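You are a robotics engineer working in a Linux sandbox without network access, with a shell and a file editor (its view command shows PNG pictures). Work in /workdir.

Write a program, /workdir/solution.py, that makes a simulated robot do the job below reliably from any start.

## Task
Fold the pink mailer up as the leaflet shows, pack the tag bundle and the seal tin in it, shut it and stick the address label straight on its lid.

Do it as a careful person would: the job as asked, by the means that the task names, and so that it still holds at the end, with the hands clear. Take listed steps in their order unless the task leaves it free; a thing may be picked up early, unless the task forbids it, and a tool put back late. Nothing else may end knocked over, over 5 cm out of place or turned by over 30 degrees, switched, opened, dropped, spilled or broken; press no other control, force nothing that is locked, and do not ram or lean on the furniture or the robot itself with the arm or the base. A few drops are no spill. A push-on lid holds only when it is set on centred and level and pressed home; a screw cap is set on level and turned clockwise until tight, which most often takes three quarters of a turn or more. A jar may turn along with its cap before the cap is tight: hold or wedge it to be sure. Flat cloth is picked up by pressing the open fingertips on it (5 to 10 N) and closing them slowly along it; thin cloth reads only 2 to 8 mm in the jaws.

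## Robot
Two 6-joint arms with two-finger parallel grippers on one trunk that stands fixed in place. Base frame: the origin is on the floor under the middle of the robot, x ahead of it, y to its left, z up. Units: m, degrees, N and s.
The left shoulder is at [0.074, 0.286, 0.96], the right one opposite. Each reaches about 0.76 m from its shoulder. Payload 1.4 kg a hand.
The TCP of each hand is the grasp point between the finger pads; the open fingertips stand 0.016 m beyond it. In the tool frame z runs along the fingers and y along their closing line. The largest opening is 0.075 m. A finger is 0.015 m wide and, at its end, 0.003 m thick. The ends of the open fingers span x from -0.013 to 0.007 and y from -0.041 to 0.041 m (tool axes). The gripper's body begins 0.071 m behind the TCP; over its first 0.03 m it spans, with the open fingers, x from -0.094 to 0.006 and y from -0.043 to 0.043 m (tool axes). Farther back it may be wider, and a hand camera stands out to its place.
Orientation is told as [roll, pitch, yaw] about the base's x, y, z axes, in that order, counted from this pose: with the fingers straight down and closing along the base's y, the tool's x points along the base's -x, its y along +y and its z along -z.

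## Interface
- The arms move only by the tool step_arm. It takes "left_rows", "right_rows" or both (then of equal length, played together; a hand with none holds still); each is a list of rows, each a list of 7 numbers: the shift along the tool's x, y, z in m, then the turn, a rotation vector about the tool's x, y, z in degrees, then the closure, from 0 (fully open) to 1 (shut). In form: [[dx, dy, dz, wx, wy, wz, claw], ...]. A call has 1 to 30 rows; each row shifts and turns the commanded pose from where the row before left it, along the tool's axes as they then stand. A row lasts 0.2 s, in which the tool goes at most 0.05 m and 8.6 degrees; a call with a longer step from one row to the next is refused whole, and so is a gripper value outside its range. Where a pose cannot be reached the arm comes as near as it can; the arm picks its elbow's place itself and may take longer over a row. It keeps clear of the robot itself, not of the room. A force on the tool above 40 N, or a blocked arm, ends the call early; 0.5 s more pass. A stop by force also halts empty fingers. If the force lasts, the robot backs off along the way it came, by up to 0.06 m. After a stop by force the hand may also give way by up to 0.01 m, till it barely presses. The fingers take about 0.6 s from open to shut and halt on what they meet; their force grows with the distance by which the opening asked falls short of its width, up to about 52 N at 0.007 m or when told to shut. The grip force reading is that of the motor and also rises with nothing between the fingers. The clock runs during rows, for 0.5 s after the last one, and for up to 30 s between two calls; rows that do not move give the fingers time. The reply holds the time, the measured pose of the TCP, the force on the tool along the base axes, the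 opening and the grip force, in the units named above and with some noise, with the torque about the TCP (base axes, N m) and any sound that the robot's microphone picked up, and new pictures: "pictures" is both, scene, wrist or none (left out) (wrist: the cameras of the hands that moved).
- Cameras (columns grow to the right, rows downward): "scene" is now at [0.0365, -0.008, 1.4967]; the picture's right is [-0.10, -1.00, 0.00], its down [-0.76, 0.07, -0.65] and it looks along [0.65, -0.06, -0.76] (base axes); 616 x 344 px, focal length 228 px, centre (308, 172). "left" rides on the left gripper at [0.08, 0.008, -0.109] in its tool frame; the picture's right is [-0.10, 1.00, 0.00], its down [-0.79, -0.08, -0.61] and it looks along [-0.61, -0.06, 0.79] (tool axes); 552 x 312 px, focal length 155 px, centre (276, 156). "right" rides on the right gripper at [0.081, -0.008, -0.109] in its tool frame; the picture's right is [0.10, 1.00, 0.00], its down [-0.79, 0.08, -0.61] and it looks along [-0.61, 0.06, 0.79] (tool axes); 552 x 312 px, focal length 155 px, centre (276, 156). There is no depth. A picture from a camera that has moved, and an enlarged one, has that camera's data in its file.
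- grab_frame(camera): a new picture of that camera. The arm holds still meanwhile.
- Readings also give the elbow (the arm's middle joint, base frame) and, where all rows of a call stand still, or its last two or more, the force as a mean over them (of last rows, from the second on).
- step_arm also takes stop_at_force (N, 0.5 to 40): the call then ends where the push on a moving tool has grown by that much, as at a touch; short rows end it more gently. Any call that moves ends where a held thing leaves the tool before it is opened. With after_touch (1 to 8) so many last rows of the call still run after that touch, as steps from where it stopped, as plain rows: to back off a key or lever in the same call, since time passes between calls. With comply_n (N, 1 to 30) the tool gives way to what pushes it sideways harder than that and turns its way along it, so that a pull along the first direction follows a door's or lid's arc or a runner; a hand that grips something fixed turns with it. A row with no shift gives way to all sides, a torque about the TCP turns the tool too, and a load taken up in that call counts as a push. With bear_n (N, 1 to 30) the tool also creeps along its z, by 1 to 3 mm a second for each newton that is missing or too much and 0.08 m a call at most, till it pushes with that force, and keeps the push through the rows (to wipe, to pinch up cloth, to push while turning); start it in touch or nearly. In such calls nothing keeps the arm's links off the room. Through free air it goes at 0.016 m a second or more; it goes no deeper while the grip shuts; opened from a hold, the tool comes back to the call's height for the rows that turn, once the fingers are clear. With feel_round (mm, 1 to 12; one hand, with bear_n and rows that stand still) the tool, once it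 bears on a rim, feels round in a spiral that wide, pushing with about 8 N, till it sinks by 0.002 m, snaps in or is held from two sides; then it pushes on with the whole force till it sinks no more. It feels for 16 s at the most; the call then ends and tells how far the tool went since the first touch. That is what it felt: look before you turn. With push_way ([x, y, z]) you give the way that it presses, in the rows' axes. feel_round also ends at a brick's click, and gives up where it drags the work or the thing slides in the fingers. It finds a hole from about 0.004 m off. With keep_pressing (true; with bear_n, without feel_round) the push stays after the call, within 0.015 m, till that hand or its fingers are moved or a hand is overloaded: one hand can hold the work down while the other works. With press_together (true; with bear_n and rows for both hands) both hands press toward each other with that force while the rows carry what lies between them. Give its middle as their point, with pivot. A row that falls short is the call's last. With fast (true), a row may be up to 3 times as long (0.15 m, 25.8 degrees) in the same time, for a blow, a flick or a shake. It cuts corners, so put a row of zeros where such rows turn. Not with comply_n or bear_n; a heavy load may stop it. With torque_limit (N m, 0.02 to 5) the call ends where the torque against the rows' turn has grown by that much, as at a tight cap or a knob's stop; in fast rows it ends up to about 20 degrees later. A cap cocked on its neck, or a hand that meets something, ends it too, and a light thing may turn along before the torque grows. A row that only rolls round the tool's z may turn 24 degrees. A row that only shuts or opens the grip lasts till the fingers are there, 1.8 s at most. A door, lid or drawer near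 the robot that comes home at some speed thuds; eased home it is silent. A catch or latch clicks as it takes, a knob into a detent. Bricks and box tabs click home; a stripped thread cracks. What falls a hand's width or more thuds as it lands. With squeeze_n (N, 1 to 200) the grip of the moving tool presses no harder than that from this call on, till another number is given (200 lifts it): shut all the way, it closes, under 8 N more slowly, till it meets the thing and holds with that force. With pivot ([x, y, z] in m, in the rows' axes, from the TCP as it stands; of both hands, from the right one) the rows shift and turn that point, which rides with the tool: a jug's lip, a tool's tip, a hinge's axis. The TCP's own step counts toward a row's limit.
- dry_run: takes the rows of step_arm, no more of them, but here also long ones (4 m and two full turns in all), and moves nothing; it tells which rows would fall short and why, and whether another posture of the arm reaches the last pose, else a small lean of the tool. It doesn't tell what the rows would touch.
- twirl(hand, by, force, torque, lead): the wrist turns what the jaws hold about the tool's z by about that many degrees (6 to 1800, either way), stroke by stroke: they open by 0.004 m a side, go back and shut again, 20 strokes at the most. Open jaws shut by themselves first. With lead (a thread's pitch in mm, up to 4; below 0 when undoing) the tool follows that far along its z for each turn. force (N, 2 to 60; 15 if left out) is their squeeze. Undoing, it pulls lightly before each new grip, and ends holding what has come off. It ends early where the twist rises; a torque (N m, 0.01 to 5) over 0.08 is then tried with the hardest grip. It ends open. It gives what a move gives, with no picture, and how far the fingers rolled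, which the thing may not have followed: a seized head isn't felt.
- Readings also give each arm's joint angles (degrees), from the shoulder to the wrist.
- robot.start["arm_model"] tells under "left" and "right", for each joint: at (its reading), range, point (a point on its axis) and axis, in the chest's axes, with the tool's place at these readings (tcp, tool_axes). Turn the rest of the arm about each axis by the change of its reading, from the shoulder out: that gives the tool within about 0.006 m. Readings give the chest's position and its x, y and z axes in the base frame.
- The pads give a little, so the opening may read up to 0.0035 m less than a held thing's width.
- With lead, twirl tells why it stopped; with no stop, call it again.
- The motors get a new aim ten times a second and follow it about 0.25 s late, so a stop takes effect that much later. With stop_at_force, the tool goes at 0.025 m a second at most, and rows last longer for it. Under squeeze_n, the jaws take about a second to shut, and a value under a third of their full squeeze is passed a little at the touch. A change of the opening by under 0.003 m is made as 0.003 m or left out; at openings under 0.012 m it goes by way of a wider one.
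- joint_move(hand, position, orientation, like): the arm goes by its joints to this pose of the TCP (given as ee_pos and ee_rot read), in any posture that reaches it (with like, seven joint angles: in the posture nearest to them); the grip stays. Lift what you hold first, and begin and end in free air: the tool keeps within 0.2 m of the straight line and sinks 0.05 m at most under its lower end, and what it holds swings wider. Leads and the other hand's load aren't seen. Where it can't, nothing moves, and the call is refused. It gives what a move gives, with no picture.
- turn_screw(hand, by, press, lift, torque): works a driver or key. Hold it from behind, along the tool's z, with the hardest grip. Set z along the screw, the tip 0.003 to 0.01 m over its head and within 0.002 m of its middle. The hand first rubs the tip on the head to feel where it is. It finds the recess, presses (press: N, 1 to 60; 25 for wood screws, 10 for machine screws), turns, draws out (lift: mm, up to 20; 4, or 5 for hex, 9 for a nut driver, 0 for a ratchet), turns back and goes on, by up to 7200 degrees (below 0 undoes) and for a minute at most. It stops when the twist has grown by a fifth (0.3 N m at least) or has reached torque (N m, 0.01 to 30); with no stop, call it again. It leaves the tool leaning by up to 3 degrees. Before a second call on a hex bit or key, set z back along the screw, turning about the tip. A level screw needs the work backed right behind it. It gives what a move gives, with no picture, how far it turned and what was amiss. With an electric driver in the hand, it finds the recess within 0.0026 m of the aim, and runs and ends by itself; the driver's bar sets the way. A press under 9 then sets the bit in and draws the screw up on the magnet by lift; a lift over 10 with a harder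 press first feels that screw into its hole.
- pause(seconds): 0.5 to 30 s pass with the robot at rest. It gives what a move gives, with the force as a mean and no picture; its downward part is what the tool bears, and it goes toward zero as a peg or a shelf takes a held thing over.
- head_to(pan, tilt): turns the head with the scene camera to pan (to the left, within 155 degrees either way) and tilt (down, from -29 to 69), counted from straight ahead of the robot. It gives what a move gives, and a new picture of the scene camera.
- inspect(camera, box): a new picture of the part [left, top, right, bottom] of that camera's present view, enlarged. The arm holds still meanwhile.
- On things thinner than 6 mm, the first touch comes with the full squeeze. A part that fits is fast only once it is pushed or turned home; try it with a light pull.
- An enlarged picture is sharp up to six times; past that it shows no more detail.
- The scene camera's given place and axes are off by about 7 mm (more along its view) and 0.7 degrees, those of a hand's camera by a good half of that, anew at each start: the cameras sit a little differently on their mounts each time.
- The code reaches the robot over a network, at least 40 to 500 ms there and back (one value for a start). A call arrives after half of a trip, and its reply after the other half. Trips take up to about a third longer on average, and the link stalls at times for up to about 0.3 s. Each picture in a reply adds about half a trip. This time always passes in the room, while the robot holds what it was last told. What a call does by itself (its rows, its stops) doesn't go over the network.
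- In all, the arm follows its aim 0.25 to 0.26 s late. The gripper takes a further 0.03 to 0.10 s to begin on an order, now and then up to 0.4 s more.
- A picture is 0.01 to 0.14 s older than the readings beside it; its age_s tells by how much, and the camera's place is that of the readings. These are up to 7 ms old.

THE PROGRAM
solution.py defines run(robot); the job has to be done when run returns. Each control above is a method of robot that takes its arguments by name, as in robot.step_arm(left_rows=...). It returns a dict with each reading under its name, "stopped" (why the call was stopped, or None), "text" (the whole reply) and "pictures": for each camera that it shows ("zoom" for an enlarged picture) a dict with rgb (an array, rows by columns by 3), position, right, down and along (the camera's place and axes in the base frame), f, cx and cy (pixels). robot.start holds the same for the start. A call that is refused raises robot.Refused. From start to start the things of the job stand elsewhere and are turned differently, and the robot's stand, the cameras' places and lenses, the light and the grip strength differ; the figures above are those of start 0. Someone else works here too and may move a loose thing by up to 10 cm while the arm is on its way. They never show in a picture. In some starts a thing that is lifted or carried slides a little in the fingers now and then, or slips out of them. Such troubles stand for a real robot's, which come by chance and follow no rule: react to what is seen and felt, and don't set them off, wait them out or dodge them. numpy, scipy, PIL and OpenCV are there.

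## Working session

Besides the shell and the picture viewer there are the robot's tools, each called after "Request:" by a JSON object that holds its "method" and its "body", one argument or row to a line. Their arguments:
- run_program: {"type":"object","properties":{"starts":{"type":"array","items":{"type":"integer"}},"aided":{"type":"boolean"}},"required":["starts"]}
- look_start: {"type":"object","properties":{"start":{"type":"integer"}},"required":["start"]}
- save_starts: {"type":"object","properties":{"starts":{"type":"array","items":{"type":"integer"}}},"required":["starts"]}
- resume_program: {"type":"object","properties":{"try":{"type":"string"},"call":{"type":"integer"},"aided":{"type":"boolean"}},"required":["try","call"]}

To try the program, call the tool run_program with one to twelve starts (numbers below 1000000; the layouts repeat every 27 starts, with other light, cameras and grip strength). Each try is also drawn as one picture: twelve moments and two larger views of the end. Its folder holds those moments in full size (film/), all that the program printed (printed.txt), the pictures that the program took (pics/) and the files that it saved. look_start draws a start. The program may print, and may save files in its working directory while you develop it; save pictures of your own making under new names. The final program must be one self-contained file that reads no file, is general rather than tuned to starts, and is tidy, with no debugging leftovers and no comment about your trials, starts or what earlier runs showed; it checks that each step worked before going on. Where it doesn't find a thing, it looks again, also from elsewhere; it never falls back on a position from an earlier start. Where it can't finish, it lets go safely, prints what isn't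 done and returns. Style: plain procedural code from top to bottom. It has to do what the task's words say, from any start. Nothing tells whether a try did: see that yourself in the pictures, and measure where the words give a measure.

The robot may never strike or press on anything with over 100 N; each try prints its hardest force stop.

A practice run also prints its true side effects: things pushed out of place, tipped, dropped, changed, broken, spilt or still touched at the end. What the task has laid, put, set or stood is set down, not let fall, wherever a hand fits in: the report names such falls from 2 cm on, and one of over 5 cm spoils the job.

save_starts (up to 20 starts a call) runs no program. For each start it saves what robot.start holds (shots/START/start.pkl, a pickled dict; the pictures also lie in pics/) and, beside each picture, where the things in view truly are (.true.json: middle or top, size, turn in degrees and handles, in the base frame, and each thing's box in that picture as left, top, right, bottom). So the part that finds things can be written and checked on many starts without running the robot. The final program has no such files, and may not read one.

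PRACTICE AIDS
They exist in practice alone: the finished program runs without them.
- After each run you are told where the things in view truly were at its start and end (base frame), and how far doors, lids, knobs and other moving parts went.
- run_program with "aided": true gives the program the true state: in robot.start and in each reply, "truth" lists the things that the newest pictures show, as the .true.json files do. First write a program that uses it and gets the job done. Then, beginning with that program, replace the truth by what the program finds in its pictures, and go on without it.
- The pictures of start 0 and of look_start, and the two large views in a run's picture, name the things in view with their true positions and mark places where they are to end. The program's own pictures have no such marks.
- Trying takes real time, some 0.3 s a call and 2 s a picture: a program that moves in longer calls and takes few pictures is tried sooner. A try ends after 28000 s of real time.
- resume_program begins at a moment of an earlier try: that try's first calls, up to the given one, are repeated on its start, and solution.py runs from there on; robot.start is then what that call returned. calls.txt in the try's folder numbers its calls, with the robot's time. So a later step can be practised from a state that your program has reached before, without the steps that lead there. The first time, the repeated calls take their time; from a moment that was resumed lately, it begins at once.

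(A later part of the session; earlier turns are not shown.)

Request:
{"method": "run_program", "body": {
  "starts": [1,2,3,5,6,7,8,10],
  "aided": true
}}

```text
start 1: the program ran to its end; ended at 1653 s after 868 calls; force stops 1, the hardest at 45 N; side effects: none; picture: runs/090_start1/film.png
truly, at the start (base frame, m): pink mailer middle [0.473, 0.279, 0.751], turned -24.0 degrees; tag bundle middle [0.532, -0.26, 0.768], turned 33.0 degrees; pink mailer inside top [0.475, 0.283, 0.752], turned -24.0 degrees; seal tin middle [0.574, -0.325, 0.767], turned 33.0 degrees; address label middle [0.483, -0.184, 0.834], turned 33.0 degrees; pink mailer left front ear middle [0.341, 0.246, 0.751], turned to -0.0 degrees (shut 90.0, open 0.0); pink mailer front wall middle [0.439, 0.202, 0.751], turned to 0.0 degrees (shut 90.0, open 0.0); pink mailer left outer wall middle [0.368, 0.326, 0.751], turned to -0.0 degrees (shut 90.0, open 0.0); pink mailer left wall top middle [0.34, 0.338, 0.751], turned to -0.0 degrees (shut 90.0, open 0.0); pink mailer left inner wall middle [0.311, 0.351, 0.751], turned to -0.0 degrees (shut 90.0, open 0.0); pink mailer right front ear middle [0.539, 0.159, 0.751], turned to -0.0 degrees (shut 90.0, open 0.0); pink mailer left back ear middle [0.408, 0.399, 0.751], turned to 0.0 degrees (shut 90.0, open 0.0); label feeder middle [0.461, -0.15, 0.796], turned 33.0 degrees; pink mailer right outer wall middle [0.579, 0.233, 0.751], turned to -0.0 degrees (shut 90.0, open 0.0); pink mailer back wall middle [0.508, 0.357, 0.751], turned to -0.0 degrees (shut 90.0, open 0.0); pink mailer right wall top middle [0.607, 0.22, 0.751], turned to 0.0 degrees (shut 90.0, open 0.0)
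truly, at the end (base frame, m): pink mailer middle [0.392, 0.154, 0.751], turned -178.0 degrees; pink mailer inside top [0.392, 0.15, 0.752], turned -178.0 degrees; address label middle [0.483, -0.184, 0.835], turned 33.0 degrees; pink mailer tuck flap middle [0.39, 0.209, 0.813], turned to 97.8 degrees (shut 90.0, open 0.0); pink mailer front wall middle [0.39, 0.213, 0.779], turned to 83.5 degrees (shut 90.0, open 0.0); pink mailer right front ear middle [0.307, 0.186, 0.781], turned to 89.5 degrees (shut 90.0, open 0.0); pink mailer right lid wing middle [0.313, 0.158, 0.803], turned to 88.6 degrees (shut 90.0, open 0.0); pink mailer right wall top middle [0.308, 0.152, 0.81], turned to 78.5 degrees (shut 90.0, open 0.0); pink mailer lid middle [0.392, 0.152, 0.824], turned to 73.2 degrees (shut 90.0, open 0.0); pink mailer right inner wall middle [0.311, 0.152, 0.781], turned to 100.6 degrees (shut 90.0, open 0.0); pink mailer right outer wall middle [0.306, 0.152, 0.78], turned to 89.6 degrees (shut 90.0, open 0.0); pink mailer left front ear middle [0.474, 0.191, 0.781], turned to 89.9 degrees (shut 90.0, open 0.0); pink mailer right back ear middle [0.309, 0.121, 0.778], turned to 89.5 degrees (shut 90.0, open 0.0); pink mailer left lid wing middle [0.468, 0.162, 0.803], turned to 91.2 degrees (shut 90.0, open 0.0); swap goods board middle [0.508, -0.222, 0.754], turned 33.0 degrees; pink mailer left wall top middle [0.475, 0.156, 0.809], turned to 85.1 degrees (shut 90.0, open 0.0)
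truly, parts that move: pink mailer left front ear turns from 90 (shut) to 0 (open) degrees: -0 at the start, -0.1 to 143.3 on the way, 89.9 at the end; pink mailer front wall turns from 90 (shut) to 0 (open) degrees: 0 at the start, -8.5 to 91.8 on the way, 83.5 at the end; pink mailer left outer wall turns from 90 (shut) to 0 (open) degrees: -0 at the start, -0 to 90.9 on the way, 89.6 at the end; pink mailer left wall top turns from 90 (shut) to 0 (open) degrees: -0 at the start, -0.3 to 103.4 on the way, 85.1 at the end; pink mailer left inner wall turns from 90 (shut) to 0 (open) degrees: -0 at the start, -1.4 to 108.9 on the way, 94.2 at the end; pink mailer right front ear turns from 90 (shut) to 0 (open) degrees: -0 at the start, -0 to 152.3 on the way, 89.5 at the end; pink mailer left back ear turns from 90 (shut) to 0 (open) degrees: 0 at the start, -1.2 to 148.1 on the way, 89.5 at the end; pink mailer right outer wall turns from 90 (shut) to 0 (open) degrees: -0 at the start, -0.1 to 92.2 on the way, 89.6 at the end
While trying to close the left side, the arms were stopped: stopped in row 4 (left hand): the force on the tool passed its limit at 45 N (the readings are from after the stop); the commanded pose is now the measured one.

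start 2: the program ran to its end; ended at 1050 s after 466 calls; force stops 0; side effects: none; picture: runs/090_start2/film.png
truly, at the start (base frame, m): pink mailer middle [0.4, 0.095, 0.751], turned -115.0 degrees; tag bundle middle [0.546, -0.283, 0.768], turned 75.0 degrees; pink mailer inside top [0.404, 0.093, 0.752], turned -115.0 degrees; seal tin middle [0.621, -0.303, 0.767], turned 75.0 degrees; address label middle [0.459, -0.259, 0.834], turned 75.0 degrees; pink mailer right front ear middle [0.279, 0.033, 0.751], turned to -0.0 degrees (shut 90.0, open 0.0); pink mailer front wall middle [0.324, 0.131, 0.751], turned to 0.0 degrees (shut 90.0, open 0.0); pink mailer right outer wall middle [0.351, -0.009, 0.751], turned to -0.0 degrees (shut 90.0, open 0.0); pink mailer right wall top middle [0.337, -0.037, 0.751], turned to -0.0 degrees (shut 90.0, open 0.0); pink mailer right inner wall middle [0.324, -0.065, 0.751], turned to 0.0 degrees (shut 90.0, open 0.0); pink mailer right back ear middle [0.429, -0.038, 0.751], turned to 0.0 degrees (shut 90.0, open 0.0); pink mailer left front ear middle [0.372, 0.228, 0.751], turned to -0.0 degrees (shut 90.0, open 0.0); pink mailer back wall middle [0.477, 0.058, 0.751], turned to -0.0 degrees (shut 90.0, open 0.0); pink mailer left outer wall middle [0.45, 0.199, 0.751], turned to -0.0 degrees (shut 90.0, open 0.0); pink mailer left wall top middle [0.463, 0.227, 0.751], turned to 0.0 degrees (shut 90.0, open 0.0); pink mailer right lid wing middle [0.512, -0.068, 0.751], turned to 0.0 degrees (shut 90.0, open 0.0)
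truly, at the end (base frame, m): pink mailer middle [0.411, 0.155, 0.751], turned -89.0 degrees; tag bundle middle [0.546, -0.283, 0.768], turned 75.0 degrees; pink mailer inside top [0.415, 0.155, 0.752], turned -89.0 degrees; seal tin middle [0.621, -0.303, 0.767], turned 75.0 degrees; address label middle [0.459, -0.259, 0.834], turned 75.0 degrees; pink mailer left wall top middle [0.408, 0.277, 0.799], turned to 31.5 degrees (shut 90.0, open 0.0); pink mailer left lid wing middle [0.467, 0.255, 0.865], turned to 15.2 degrees (shut 90.0, open 0.0); pink mailer left inner wall middle [0.409, 0.251, 0.812], turned to 73.6 degrees (shut 90.0, open 0.0); pink mailer left front ear middle [0.356, 0.239, 0.788], turned to 84.6 degrees (shut 90.0, open 0.0); label feeder middle [0.42, -0.248, 0.796], turned 75.0 degrees; pink mailer left outer wall middle [0.409, 0.259, 0.774], turned to 51.4 degrees (shut 90.0, open 0.0); pink mailer left back ear middle [0.445, 0.24, 0.782], turned to 88.3 degrees (shut 90.0, open 0.0); pink mailer tuck flap middle [0.474, 0.156, 0.944], turned to 0.2 degrees (shut 90.0, open 0.0); swap goods board middle [0.503, -0.271, 0.754], turned 75.0 degrees; pink mailer lid middle [0.475, 0.156, 0.863], turned to 8.6 degrees (shut 90.0, open 0.0); pink mailer front wall middle [0.338, 0.153, 0.774], turned to 52.6 degrees (shut 90.0, open 0.0)
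truly, parts that move: pink mailer right front ear turns from 90 (shut) to 0 (open) degrees: -0 at the start, -0 to 148.3 on the way, 86.6 at the end; pink mailer front wall turns from 90 (shut) to 0 (open) degrees: 0 at the start, -6.8 to 90.6 on the way, 52.6 at the end; pink mailer right outer wall turns from 90 (shut) to 0 (open) degrees: -0 at the start, -0 to 1.5 on the way, 0.3 at the end; pink mailer right wall top turns from 90 (shut) to 0 (open) degrees: -0 at the start, -0.2 to 0.2 on the way, -0.1 at the end; pink mailer right inner wall turns from 90 (shut) to 0 (open) degrees: 0 at the start, 0 to 0.2 on the way, 0.1 at the end; pink mailer right back ear turns from 90 (shut) to 0 (open) degrees: 0 at the start, -10.8 to 150 on the way, 87.2 at the end; pink mailer left front ear turns from 90 (shut) to 0 (open) degrees: -0 at the start, -0 to 144 on the way, 84.6 at the end; pink mailer back wall turns from 90 (shut) to 0 (open) degrees: -0 at the start, -1.6 to 106.8 on the way, 81.9 at the end

start 3: the program ran to its end; ended at 997 s after 401 calls; force stops 0; side effects: none; picture: runs/090_start3/film.png
truly, at the start (base frame, m): pink mailer middle [0.44, 0.185, 0.751], turned -89.0 degrees; tag bundle middle [0.405, -0.216, 0.768], turned -165.0 degrees; pink mailer inside top [0.444, 0.185, 0.752], turned -89.0 degrees; seal tin middle [0.386, -0.141, 0.767], turned -165.0 degrees; address label middle [0.428, -0.303, 0.834], turned -165.0 degrees; pink mailer right front ear middle [0.359, 0.076, 0.751], turned to -0.0 degrees (shut 90.0, open 0.0); pink mailer front wall middle [0.356, 0.184, 0.751], turned to 0.0 degrees (shut 90.0, open 0.0); pink mailer right outer wall middle [0.442, 0.07, 0.751], turned to -0.0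 degrees (shut 90.0, open 0.0); pink mailer right wall top middle [0.443, 0.039, 0.751], turned to 0.0 degrees (shut 90.0, open 0.0); swap goods board middle [0.417, -0.259, 0.754], turned -165.0 degrees; pink mailer left front ear middle [0.355, 0.292, 0.751], turned to -0.0 degrees (shut 90.0, open 0.0); pink mailer right inner wall middle [0.443, 0.008, 0.751], turned to 0.0 degrees (shut 90.0, open 0.0); pink mailer left outer wall middle [0.438, 0.3, 0.751], turned to -0.0 degrees (shut 90.0, open 0.0); label feeder middle [0.439, -0.342, 0.796], turned -165.0 degrees; pink mailer right back ear middle [0.526, 0.079, 0.751], turned to 0.0 degrees (shut 90.0, open 0.0); pink mailer back wall middle [0.525, 0.187, 0.751], turned to -0.0 degrees (shut 90.0, open 0.0)
truly, at the end (base frame, m): pink mailer middle [0.399, 0.159, 0.751], turned -86.0 degrees; tag bundle middle [0.405, -0.216, 0.768], turned -165.0 degrees; pink mailer inside top [0.403, 0.16, 0.752], turned -86.0 degrees; seal tin middle [0.384, -0.142, 0.767], turned -165.0 degrees; address label middle [0.428, -0.303, 0.834], turned -165.0 degrees; label feeder middle [0.439, -0.342, 0.796], turned -165.0 degrees; pink mailer left inner wall middle [0.387, 0.316, 0.779], turned to 72.4 degrees (shut 90.0, open 0.0); pink mailer left front ear middle [0.336, 0.251, 0.786], turned to 58.7 degrees (shut 90.0, open 0.0); pink mailer left wall top middle [0.388, 0.305, 0.751], turned to 0.8 degrees (shut 90.0, open 0.0); pink mailer left lid wing middle [0.476, 0.263, 0.862], turned to 22.9 degrees (shut 90.0, open 0.0); pink mailer left outer wall middle [0.39, 0.274, 0.751], turned to 0.2 degrees (shut 90.0, open 0.0); pink mailer left back ear middle [0.433, 0.251, 0.784], turned to 77.7 degrees (shut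 90.0, open 0.0); swap goods board middle [0.417, -0.259, 0.754], turned -165.0 degrees; pink mailer front wall middle [0.325, 0.154, 0.774], turned to 52.6 degrees (shut 90.0, open 0.0); pink mailer tuck flap middle [0.519, 0.168, 0.933], turned to 0.2 degrees (shut 90.0, open 0.0); pink mailer lid middle [0.491, 0.166, 0.858], turned to -3.4 degrees (shut 90.0, open 0.0)
truly, parts that move: pink mailer right front ear turns from 90 (shut) to 0 (open) degrees: -0 at the start, -0 to 146.9 on the way, 78.4 at the end; pink mailer front wall turns from 90 (shut) to 0 (open) degrees: 0 at the start, -7.2 to 91.2 on the way, 52.6 at the end; pink mailer right outer wall turns from 90 (shut) to 0 (open) degrees: -0 at the start, -0 to 21.3 on the way, 11.3 at the end; pink mailer right wall top turns from 90 (shut) to 0 (open) degrees: 0 at the start, -0.3 to 0.4 on the way, -0 at the end; pink mailer left front ear turns from 90 (shut) to 0 (open) degrees: -0 at the start, -0 to 150.7 on the way, 58.7 at the end; pink mailer right inner wall turns from 90 (shut) to 0 (open) degrees: 0 at the start, 0 to 0.3 on the way, 0.1 at the end; pink mailer left outer wall turns from 90 (shut) to 0 (open) degrees: -0 at the start, -6.3 to 90.5 on the way, 0.2 at the end; pink mailer right back ear turns from 90 (shut) to 0 (open) degrees: 0 at the start, -7 to 150.8 on the way, 87.3 at the end
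While trying to close the left side, the side slipped off the finger.
While trying to close the left side, the side slipped off the finger.

start 5: the program ran to its end; ended at 1159 s after 573 calls; force stops 1, the hardest at 43 N; side effects: none; picture: runs/090_start5/film.png
truly, at the start (base frame, m): pink mailer middle [0.468, 0.205, 0.751], turned -88.0 degrees; tag bundle middle [0.563, -0.299, 0.768], turned 19.0 degrees; pink mailer inside top [0.472, 0.206, 0.752], turned -88.0 degrees; seal tin middle [0.589, -0.372, 0.767], turned 19.0 degrees; address label middle [0.533, -0.214, 0.834], turned 19.0 degrees; pink mailer right front ear middle [0.389, 0.094, 0.751], turned to -0.0 degrees (shut 90.0, open 0.0); pink mailer front wall middle [0.383, 0.202, 0.751], turned to -0.0 degrees (shut 90.0, open 0.0); pink mailer right outer wall middle [0.473, 0.091, 0.751], turned to -0.0 degrees (shut 90.0, open 0.0); pink mailer right wall top middle [0.474, 0.059, 0.751], turned to 0.0 degrees (shut 90.0, open 0.0); pink mailer right inner wall middle [0.475, 0.028, 0.751], turned to 0.0 degrees (shut 90.0, open 0.0); pink mailer left front ear middle [0.38, 0.31, 0.751], turned to -0.0 degrees (shut 90.0, open 0.0); pink mailer right back ear middle [0.556, 0.101, 0.751], turned to 0.0 degrees (shut 90.0, open 0.0); pink mailer left outer wall middle [0.463, 0.32, 0.751], turned to -0.0 degrees (shut 90.0, open 0.0); pink mailer back wall middle [0.553, 0.209, 0.751], turned to -0.0 degrees (shut 90.0, open 0.0); pink mailer left wall top middle [0.462, 0.352, 0.751], turned to 0.0 degrees (shut 90.0, open 0.0); label feeder middle [0.52, -0.176, 0.796], turned 19.0 degrees
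truly, at the end (base frame, m): pink mailer middle [0.429, 0.154, 0.751], turned -85.0 degrees; tag bundle middle [0.563, -0.299, 0.768], turned 19.0 degrees; pink mailer inside top [0.433, 0.155, 0.752], turned -85.0 degrees; seal tin middle [0.589, -0.372, 0.767], turned 19.0 degrees; address label middle [0.533, -0.214, 0.834], turned 19.0 degrees; pink mailer left wall top middle [0.417, 0.276, 0.799], turned to 30.6 degrees (shut 90.0, open 0.0); pink mailer left lid wing middle [0.477, 0.258, 0.865], turned to 2.5 degrees (shut 90.0, open 0.0); pink mailer left inner wall middle [0.42, 0.25, 0.812], turned to 75.5 degrees (shut 90.0, open 0.0); pink mailer left front ear middle [0.368, 0.234, 0.788], turned to 87.3 degrees (shut 90.0, open 0.0); pink mailer left outer wall middle [0.419, 0.258, 0.774], turned to 51.6 degrees (shut 90.0, open 0.0); pink mailer left back ear middle [0.456, 0.241, 0.781], turned to 88.0 degrees (shut 90.0, open 0.0); pink mailer tuck flap middle [0.481, 0.159, 0.944], turned to 0.5 degrees (shut 90.0, open 0.0); pink mailer lid middle [0.488, 0.16, 0.863], turned to 11.4 degrees (shut 90.0, open 0.0); pink mailer front wall middle [0.356, 0.148, 0.774], turned to 53.3 degrees (shut 90.0, open 0.0); swap goods board middle [0.548, -0.257, 0.754], turned 19.0 degrees; label feeder middle [0.52, -0.176, 0.796], turned 19.0 degrees
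truly, parts that move: pink mailer right front ear turns from 90 (shut) to 0 (open) degrees: -0 at the start, -0 to 143.5 on the way, 83.7 at the end; pink mailer front wall turns from 90 (shut) to 0 (open) degrees: -0 at the start, -10 to 91.8 on the way, 53.3 at the end; pink mailer right outer wall turns from 90 (shut) to 0 (open) degrees: -0 at the start, -0.1 to 5.8 on the way, 0.3 at the end; pink mailer right wall top turns from 90 (shut) to 0 (open) degrees: 0 at the start, -0.1 to 0.4 on the way, 0 at the end; pink mailer right inner wall turns from 90 (shut) to 0 (open) degrees: 0 at the start, 0 to 0.3 on the way, 0.1 at the end; pink mailer left front ear turns from 90 (shut) to 0 (open) degrees: -0 at the start, -0 to 149 on the way, 87.3 at the end; pink mailer right back ear turns from 90 (shut) to 0 (open) degrees: 0 at the start, -10 to 144.4 on the way, 83.7 at the end; pink mailer left outer wall turns from 90 (shut) to 0 (open) degrees: -0 at the start, -0.2 to 90.8 on the way, 51.6 at the end
While trying to close the left side, the arms were stopped: stopped in row 10 (left hand): the force on the tool passed its limit at 43 N (the readings are from after the stop); the commanded pose is now the measured one.

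start 6: the program ran to its end; ended at 1147 s after 551 calls; force stops 0; side effects: none; picture: runs/090_start6/film.png
truly, at the start (base frame, m): pink mailer middle [0.457, 0.295, 0.751], turned -67.0 degrees; tag bundle middle [0.627, -0.156, 0.768], turned 38.0 degrees; pink mailer inside top [0.46, 0.296, 0.752], turned -67.0 degrees; seal tin middle [0.675, -0.216, 0.767], turned 38.0 degrees; address label middle [0.572, -0.084, 0.834], turned 38.0 degrees; pink mailer front wall middle [0.379, 0.261, 0.751], turned to -0.0 degrees (shut 90.0, open 0.0); pink mailer right front ear middle [0.422, 0.162, 0.751], turned to -0.0 degrees (shut 90.0, open 0.0); pink mailer left front ear middle [0.338, 0.361, 0.751], turned to -0.0 degrees (shut 90.0, open 0.0); pink mailer right outer wall middle [0.502, 0.189, 0.751], turned to -0.0 degrees (shut 90.0, open 0.0); pink mailer right wall top middle [0.514, 0.16, 0.751], turned to 0.0 degrees (shut 90.0, open 0.0); pink mailer right inner wall middle [0.526, 0.132, 0.751], turned to 0.0 degrees (shut 90.0, open 0.0); pink mailer left outer wall middle [0.412, 0.4, 0.751], turned to -0.0 degrees (shut 90.0, open 0.0); pink mailer back wall middle [0.535, 0.328, 0.751], turned to -0.0 degrees (shut 90.0, open 0.0); pink mailer left wall top middle [0.399, 0.429, 0.751], turned to 0.0 degrees (shut 90.0, open 0.0); pink mailer right back ear middle [0.576, 0.228, 0.751], turned to 0.0 degrees (shut 90.0, open 0.0); pink mailer left inner wall middle [0.387, 0.457, 0.751], turned to 0.0 degrees (shut 90.0, open 0.0)
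truly, at the end (base frame, m): pink mailer middle [0.423, 0.227, 0.751], turned -87.0 degrees; tag bundle middle [0.627, -0.156, 0.768], turned 38.0 degrees; pink mailer inside top [0.427, 0.227, 0.752], turned -87.0 degrees; seal tin middle [0.675, -0.216, 0.767], turned 38.0 degrees; address label middle [0.572, -0.084, 0.834], turned 38.0 degrees; pink mailer left wall top middle [0.417, 0.35, 0.799], turned to 31.2 degrees (shut 90.0, open 0.0); pink mailer left inner wall middle [0.418, 0.324, 0.812], turned to 75.4 degrees (shut 90.0, open 0.0); pink mailer left front ear middle [0.366, 0.308, 0.788], turned to 89.9 degrees (shut 90.0, open 0.0); pink mailer left lid wing middle [0.479, 0.328, 0.865], turned to 17.4 degrees (shut 90.0, open 0.0); pink mailer left outer wall middle [0.418, 0.331, 0.774], turned to 51.1 degrees (shut 90.0, open 0.0); pink mailer left back ear middle [0.456, 0.314, 0.782], turned to 85.6 degrees (shut 90.0, open 0.0); pink mailer tuck flap middle [0.491, 0.231, 0.944], turned to 0.1 degrees (shut 90.0, open 0.0); pink mailer front wall middle [0.35, 0.224, 0.774], turned to 52.8 degrees (shut 90.0, open 0.0); pink mailer lid middle [0.49, 0.231, 0.863], turned to 9.4 degrees (shut 90.0, open 0.0); pink mailer back wall middle [0.484, 0.23, 0.78], turned to 79.9 degrees (shut 90.0, open 0.0); pink mailer right front ear middle [0.375, 0.138, 0.788], turned to 82.7 degrees (shut 90.0, open 0.0)
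truly, parts that move: pink mailer front wall turns from 90 (shut) to 0 (open) degrees: -0 at the start, -8.6 to 91.3 on the way, 52.8 at the end; pink mailer right front ear turns from 90 (shut) to 0 (open) degrees: -0 at the start, -0 to 142.1 on the way, 82.7 at the end; pink mailer left front ear turns from 90 (shut) to 0 (open) degrees: -0 at the start, -0 to 155 on the way, 89.9 at the end; pink mailer right outer wall turns from 90 (shut) to 0 (open) degrees: -0 at the start, -0.1 to 1.3 on the way, 0.2 at the end; pink mailer right wall top turns from 90 (shut) to 0 (open) degrees: 0 at the start, -0.2 to 0.2 on the way, -0 at the end; pink mailer right inner wall turns from 90 (shut) to 0 (open) degrees: 0 at the start, 0 to 0.2 on the way, 0.1 at the end; pink mailer left outer wall turns from 90 (shut) to 0 (open) degrees: -0 at the start, -0.3 to 90.6 on the way, 51.1 at the end; pink mailer back wall turns from 90 (shut) to 0 (open) degrees: -0 at the start, -1 to 104.3 on the way, 79.9 at the end

start 7: the program ran to its end; ended at 1121 s after 543 calls; force stops 1, the hardest at 40 N; side effects: none; picture: runs/090_start7/film.png
truly, at the start (base frame, m): pink mailer middle [0.415, 0.256, 0.751], turned -106.0 degrees; tag bundle middle [0.506, -0.145, 0.768], turned -171.0 degrees; pink mailer inside top [0.419, 0.255, 0.752], turned -106.0 degrees; seal tin middle [0.495, -0.069, 0.767], turned -171.0 degrees; address label middle [0.52, -0.235, 0.834], turned -171.0 degrees; pink mailer right front ear middle [0.305, 0.176, 0.751], turned to -0.0 degrees (shut 90.0, open 0.0); pink mailer right outer wall middle [0.383, 0.145, 0.751], turned to -0.0 degrees (shut 90.0, open 0.0); pink mailer front wall middle [0.334,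 0.28, 0.751], turned to -0.0 degrees (shut 90.0, open 0.0); pink mailer right wall top middle [0.374, 0.115, 0.751], turned to 0.0 degrees (shut 90.0, open 0.0); pink mailer right inner wall middle [0.365, 0.086, 0.751], turned to 0.0 degrees (shut 90.0, open 0.0); pink mailer right back ear middle [0.465, 0.129, 0.751], turned to 0.0 degrees (shut 90.0, open 0.0); pink mailer back wall middle [0.497, 0.232, 0.751], turned to -0.0 degrees (shut 90.0, open 0.0); pink mailer left front ear middle [0.366, 0.383, 0.751], turned to -0.0 degrees (shut 90.0, open 0.0); pink mailer left outer wall middle [0.448, 0.366, 0.751], turned to -0.0 degrees (shut 90.0, open 0.0); pink mailer left wall top middle [0.457, 0.396, 0.751], turned to 0.0 degrees (shut 90.0, open 0.0); pink mailer right lid wing middle [0.551, 0.112, 0.751], turned to 0.0 degrees (shut 90.0, open 0.0)
truly, at the end (base frame, m): pink mailer middle [0.408, 0.203, 0.751], turned -90.0 degrees; tag bundle middle [0.507, -0.145, 0.768], turned -171.0 degrees; pink mailer inside top [0.412, 0.203, 0.752], turned -90.0 degrees; seal tin middle [0.496, -0.069, 0.767], turned -171.0 degrees; address label middle [0.52, -0.235, 0.834], turned -171.0 degrees; pink mailer left wall top middle [0.409, 0.325, 0.799], turned to 30.0 degrees (shut 90.0, open 0.0); pink mailer left inner wall middle [0.409, 0.299, 0.812], turned to 75.2 degrees (shut 90.0, open 0.0); pink mailer left front ear middle [0.356, 0.287, 0.788], turned to 89.3 degrees (shut 90.0, open 0.0); pink mailer left lid wing middle [0.467, 0.284, 0.868], turned to 79.8 degrees (shut 90.0, open 0.0); pink mailer left outer wall middle [0.409, 0.306, 0.774], turned to 51.8 degrees (shut 90.0, open 0.0); pink mailer left back ear middle [0.445, 0.287,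 0.782], turned to 88.0 degrees (shut 90.0, open 0.0); pink mailer tuck flap middle [0.504, 0.202, 0.94], turned to 0.2 degrees (shut 90.0, open 0.0); pink mailer front wall middle [0.335, 0.203, 0.774], turned to 53.1 degrees (shut 90.0, open 0.0); pink mailer lid middle [0.487, 0.202, 0.862], turned to -1.6 degrees (shut 90.0, open 0.0); pink mailer back wall middle [0.469, 0.202, 0.78], turned to 79.3 degrees (shut 90.0, open 0.0); label feeder middle [0.526, -0.275, 0.796], turned -171.0 degrees
truly, parts that move: pink mailer right front ear turns from 90 (shut) to 0 (open) degrees: -0 at the start, -0 to 140.8 on the way, 81.6 at the end; pink mailer right outer wall turns from 90 (shut) to 0 (open) degrees: -0 at the start, -0.5 to 1.8 on the way, 0.2 at the end; pink mailer front wall turns from 90 (shut) to 0 (open) degrees: -0 at the start, -8 to 91.8 on the way, 53.1 at the end; pink mailer right wall top turns from 90 (shut) to 0 (open) degrees: 0 at the start, -0.2 to 0.1 on the way, -0 at the end; pink mailer right inner wall turns from 90 (shut) to 0 (open) degrees: 0 at the start, 0 to 0.2 on the way, 0.1 at the end; pink mailer right back ear turns from 90 (shut) to 0 (open) degrees: 0 at the start, -7.7 to 145.8 on the way, 84.5 at the end; pink mailer back wall turns from 90 (shut) to 0 (open) degrees: -0 at the start, -2.1 to 108.2 on the way, 79.3 at the end; pink mailer left front ear turns from 90 (shut) to 0 (open) degrees: -0 at the start, -0 to 152.3 on the way, 89.3 at the end
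While trying to close the left side, the arms were stopped: stopped in row 7 (left hand): the force on the tool passed its limit at 40 N (the readings are from after the stop); the commanded pose is now the measured one.

start 8: the program ran to its end; ended at 1210 s after 577 calls; force stops 0; side effects: none; picture: runs/090_start8/film.png
truly, at the start (base frame, m): pink mailer middle [0.343, 0.175, 0.751], turned -96.0 degrees; tag bundle middle [0.485, -0.161, 0.768], turned -178.0 degrees; pink mailer inside top [0.347, 0.175, 0.752], turned -96.0 degrees; seal tin middle [0.483, -0.084, 0.767], turned -178.0 degrees; address label middle [0.488, -0.251, 0.834], turned -178.0 degrees; pink mailer front wall middle [0.259, 0.184, 0.751], turned to -0.0 degrees (shut 90.0, open 0.0); pink mailer right front ear middle [0.249, 0.076, 0.751], turned to -0.0 degrees (shut 90.0, open 0.0); pink mailer right outer wall middle [0.331, 0.061, 0.751], turned to 0.0 degrees (shut 90.0, open 0.0); pink mailer right wall top middle [0.328, 0.03, 0.751], turned to 0.0 degrees (shut 90.0, open 0.0); pink mailer back wall middle [0.427, 0.167, 0.751], turned to -0.0 degrees (shut 90.0, open 0.0); pink mailer right back ear middle [0.415, 0.059, 0.751], turned to 0.0 degrees (shut 90.0, open 0.0); pink mailer right inner wall middle [0.325, -0.001, 0.751], turned to 0.0 degrees (shut 90.0, open 0.0); pink mailer left front ear middle [0.271, 0.291, 0.751], turned to -0.0 degrees (shut 90.0, open 0.0); pink mailer left outer wall middle [0.355, 0.29, 0.751], turned to -0.0 degrees (shut 90.0, open 0.0); pink mailer left wall top middle [0.358, 0.321, 0.751], turned to 0.0 degrees (shut 90.0, open 0.0); pink mailer left back ear middle [0.437, 0.274, 0.751],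 turned to 0.0 degrees (shut 90.0, open 0.0)
truly, at the end (base frame, m): pink mailer middle [0.391, 0.129, 0.751], turned -88.0 degrees; tag bundle middle [0.39, 0.144, 0.761], turned -177.0 degrees; pink mailer inside top [0.395, 0.13, 0.752], turned -88.0 degrees; seal tin middle [0.375, 0.103, 0.77], turned 173.0 degrees; address label middle [0.488, -0.251, 0.834], turned -178.0 degrees; pink mailer left lid wing middle [0.417, 0.209, 0.862], turned to 86.5 degrees (shut 90.0, open 0.0); pink mailer left wall top middle [0.389, 0.213, 0.809], turned to 88.0 degrees (shut 90.0, open 0.0); pink mailer left front ear middle [0.357, 0.212, 0.779], turned to 89.5 degrees (shut 90.0, open 0.0); pink mailer left outer wall middle [0.389, 0.215, 0.78], turned to 89.6 degrees (shut 90.0, open 0.0); pink mailer left inner wall middle [0.389, 0.211, 0.781], turned to 92.2 degrees (shut 90.0, open 0.0); label feeder middle [0.489, -0.292, 0.796], turned -178.0 degrees; pink mailer left back ear middle [0.42, 0.214, 0.779], turned to 89.5 degrees (shut 90.0, open 0.0); pink mailer tuck flap middle [0.431, 0.131, 0.944], turned to -0.6 degrees (shut 90.0, open 0.0); pink mailer lid middle [0.441, 0.131, 0.863], turned to 7.6 degrees (shut 90.0, open 0.0); pink mailer front wall middle [0.335, 0.128, 0.78], turned to 89.3 degrees (shut 90.0, open 0.0); swap goods board middle [0.487, -0.206, 0.754], turned -178.0 degrees
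truly, parts that move: pink mailer front wall turns from 90 (shut) to 0 (open) degrees: -0 at the start, -7.6 to 90.4 on the way, 89.3 at the end; pink mailer right front ear turns from 90 (shut) to 0 (open) degrees: -0 at the start, -0 to 140.9 on the way, 89.5 at the end; pink mailer right outer wall turns from 90 (shut) to 0 (open) degrees: 0 at the start, -8.5 to 90.5 on the way, 89.6 at the end; pink mailer right wall top turns from 90 (shut) to 0 (open) degrees: 0 at the start, -0.1 to 100.8 on the way, 90.9 at the end; pink mailer back wall turns from 90 (shut) to 0 (open) degrees: -0 at the start, -0.9 to 107.4 on the way, 89.5 at the end; pink mailer right back ear turns from 90 (shut) to 0 (open) degrees: 0 at the start, -7.5 to 142.1 on the way, 89.5 at the end; pink mailer right inner wall turns from 90 (shut) to 0 (open) degrees: 0 at the start, 0 to 98.5 on the way, 89.5 at the end; pink mailer left front ear turns from 90 (shut) to 0 (open) degrees: -0 at the start, -0.3 to 146.9 on the way, 89.5 at the end
While trying to pack the tag bundle, the tag bundle is not in the jaws.
While trying to fold the right wing, found no room to hold the mailer.
While trying to fold the right wing, found no room to hold the mailer.
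While trying to fold the right wing, found no room to hold the mailer.
While trying to fold the right wing, found no room to hold the mailer.

start 10: the program ran to its end; ended at 1108 s after 551 calls; force stops 1, the hardest at 41 N; side effects: none; picture: runs/090_start10/film.png
truly, at the start (base frame, m): pink mailer middle [0.363, 0.185, 0.751], turned -104.0 degrees; tag bundle middle [0.446, -0.17, 0.768], turned -106.0 degrees; pink mailer inside top [0.367, 0.184, 0.752], turned -104.0 degrees; seal tin middle [0.372, -0.149, 0.767], turned -106.0 degrees; address label middle [0.533, -0.194, 0.834], turned -106.0 degrees; pink mailer right inner wall middle [0.319, 0.014, 0.751], turned to 0.0 degrees (shut 90.0, open 0.0); pink mailer right wall top middle [0.327, 0.043, 0.751], turned to 0.0 degrees (shut 90.0, open 0.0); pink mailer right front ear middle [0.256, 0.101, 0.751], turned to -0.0 degrees (shut 90.0, open 0.0); pink mailer right outer wall middle [0.335, 0.074, 0.751], turned to -0.0 degrees (shut 90.0, open 0.0); swap goods board middle [0.49, -0.182, 0.754], turned -106.0 degrees; pink mailer front wall middle [0.281, 0.206, 0.751], turned to 0.0 degrees (shut 90.0, open 0.0); pink mailer right back ear middle [0.417, 0.06, 0.751], turned to 0.0 degrees (shut 90.0, open 0.0); pink mailer right lid wing middle [0.504, 0.047, 0.751], turned to 0.0 degrees (shut 90.0, open 0.0); label feeder middle [0.572, -0.205, 0.796], turned -106.0 degrees; pink mailer back wall middle [0.445, 0.164, 0.751], turned to -0.0 degrees (shut 90.0, open 0.0); pink mailer left front ear middle [0.309, 0.311, 0.751], turned to -0.0 degrees (shut 90.0, open 0.0)
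truly, at the end (base frame, m): pink mailer middle [0.232, 0.359, 0.751], turned -84.0 degrees; tag bundle middle [0.212, 0.39, 0.76], turned -173.0 degrees; pink mailer inside top [0.236, 0.36, 0.752], turned -84.0 degrees; seal tin middle [0.405, 0.103, 0.758], turned -29.0 degrees; address label middle [0.533, -0.194, 0.834], turned -106.0 degrees; pink mailer left lid wing middle [0.266, 0.446, 0.867], turned to 76.0 degrees (shut 90.0, open 0.0); pink mailer lid middle [0.295, 0.367, 0.864], turned to 1.3 degrees (shut 90.0, open 0.0); pink mailer left wall top middle [0.223, 0.443, 0.809], turned to 81.5 degrees (shut 90.0, open 0.0); pink mailer left back ear middle [0.256, 0.446, 0.78], turned to 89.5 degrees (shut 90.0, open 0.0); pink mailer left inner wall middle [0.223, 0.44, 0.781], turned to 97.8 degrees (shut 90.0, open 0.0); pink mailer left outer wall middle [0.223, 0.445, 0.78], turned to 89.5 degrees (shut 90.0, open 0.0); pink mailer right lid wing middle [0.307, 0.268, 0.866], turned to -1.4 degrees (shut 90.0, open 0.0); pink mailer back wall middle [0.29, 0.366, 0.78], turned to 85.1 degrees (shut 90.0, open 0.0); pink mailer front wall middle [0.173, 0.353, 0.779], turned to 83.4 degrees (shut 90.0, open 0.0); pink mailer right wall top middle [0.241, 0.276, 0.809], turned to 80.1 degrees (shut 90.0, open 0.0); pink mailer right inner wall middle [0.241, 0.279, 0.781], turned to 99.1 degrees (shut 90.0, open 0.0)
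truly, parts that move: pink mailer right inner wall turns from 90 (shut) to 0 (open) degrees: 0 at the start, 0 to 108.8 on the way, 99.1 at the end; pink mailer right wall top turns from 90 (shut) to 0 (open) degrees: 0 at the start, -0.1 to 93.8 on the way, 80.1 at the end; pink mailer right front ear turns from 90 (shut) to 0 (open) degrees: -0 at the start, -0 to 148 on the way, 89.4 at the end; pink mailer right outer wall turns from 90 (shut) to 0 (open) degrees: -0 at the start, -2 to 92.4 on the way, 89.5 at the end; pink mailer front wall turns from 90 (shut) to 0 (open) degrees: 0 at the start, -7 to 91.9 on the way, 83.4 at the end; pink mailer right back ear turns from 90 (shut) to 0 (open) degrees: 0 at the start, -10.1 to 153.4 on the way, 89.5 at the end; pink mailer right lid wing turns from 90 (shut) to 0 (open) degrees: 0 at the start, -7.2 to 1.2 on the way, -1.4 at the end; pink mailer back wall turns from 90 (shut) to 0 (open) degrees: -0 at the start, -0.8 to 108.2 on the way, 85.1 at the end
While trying to close the left side, the arms were stopped: stopped in row 2 (left hand): the force on the tool passed its limit at 41 N (the readings are from after the stop); the commanded pose is now the measured one.
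While trying to move the mailer into place, found no room to move the mailer.
While trying to move the mailer into place, found no room to move the mailer.
While trying to move the mailer into place, found no room to move the mailer.
While trying to move the mailer into place, found no room to move the mailer.
While trying to pack the seal tin, could not move the mailer into place.
While trying to move the mailer into place, found no room to move the mailer.
While trying to move the mailer into place, found no room to move the mailer.
While trying to move the mailer into place, found no room to move the mailer.
While trying to move the mailer into place, found no room to move the mailer.
While trying to pack the seal tin, could not move the mailer into place.
While trying to move the mailer into place, found no room to move the mailer.
While trying to move the mailer into place, found no room to move the mailer.
While trying to move the mailer into place, found no room to move the mailer.
While trying to move the mailer into place, found no room to move the mailer.
While trying to pack the seal tin, could not move the mailer into place.
```

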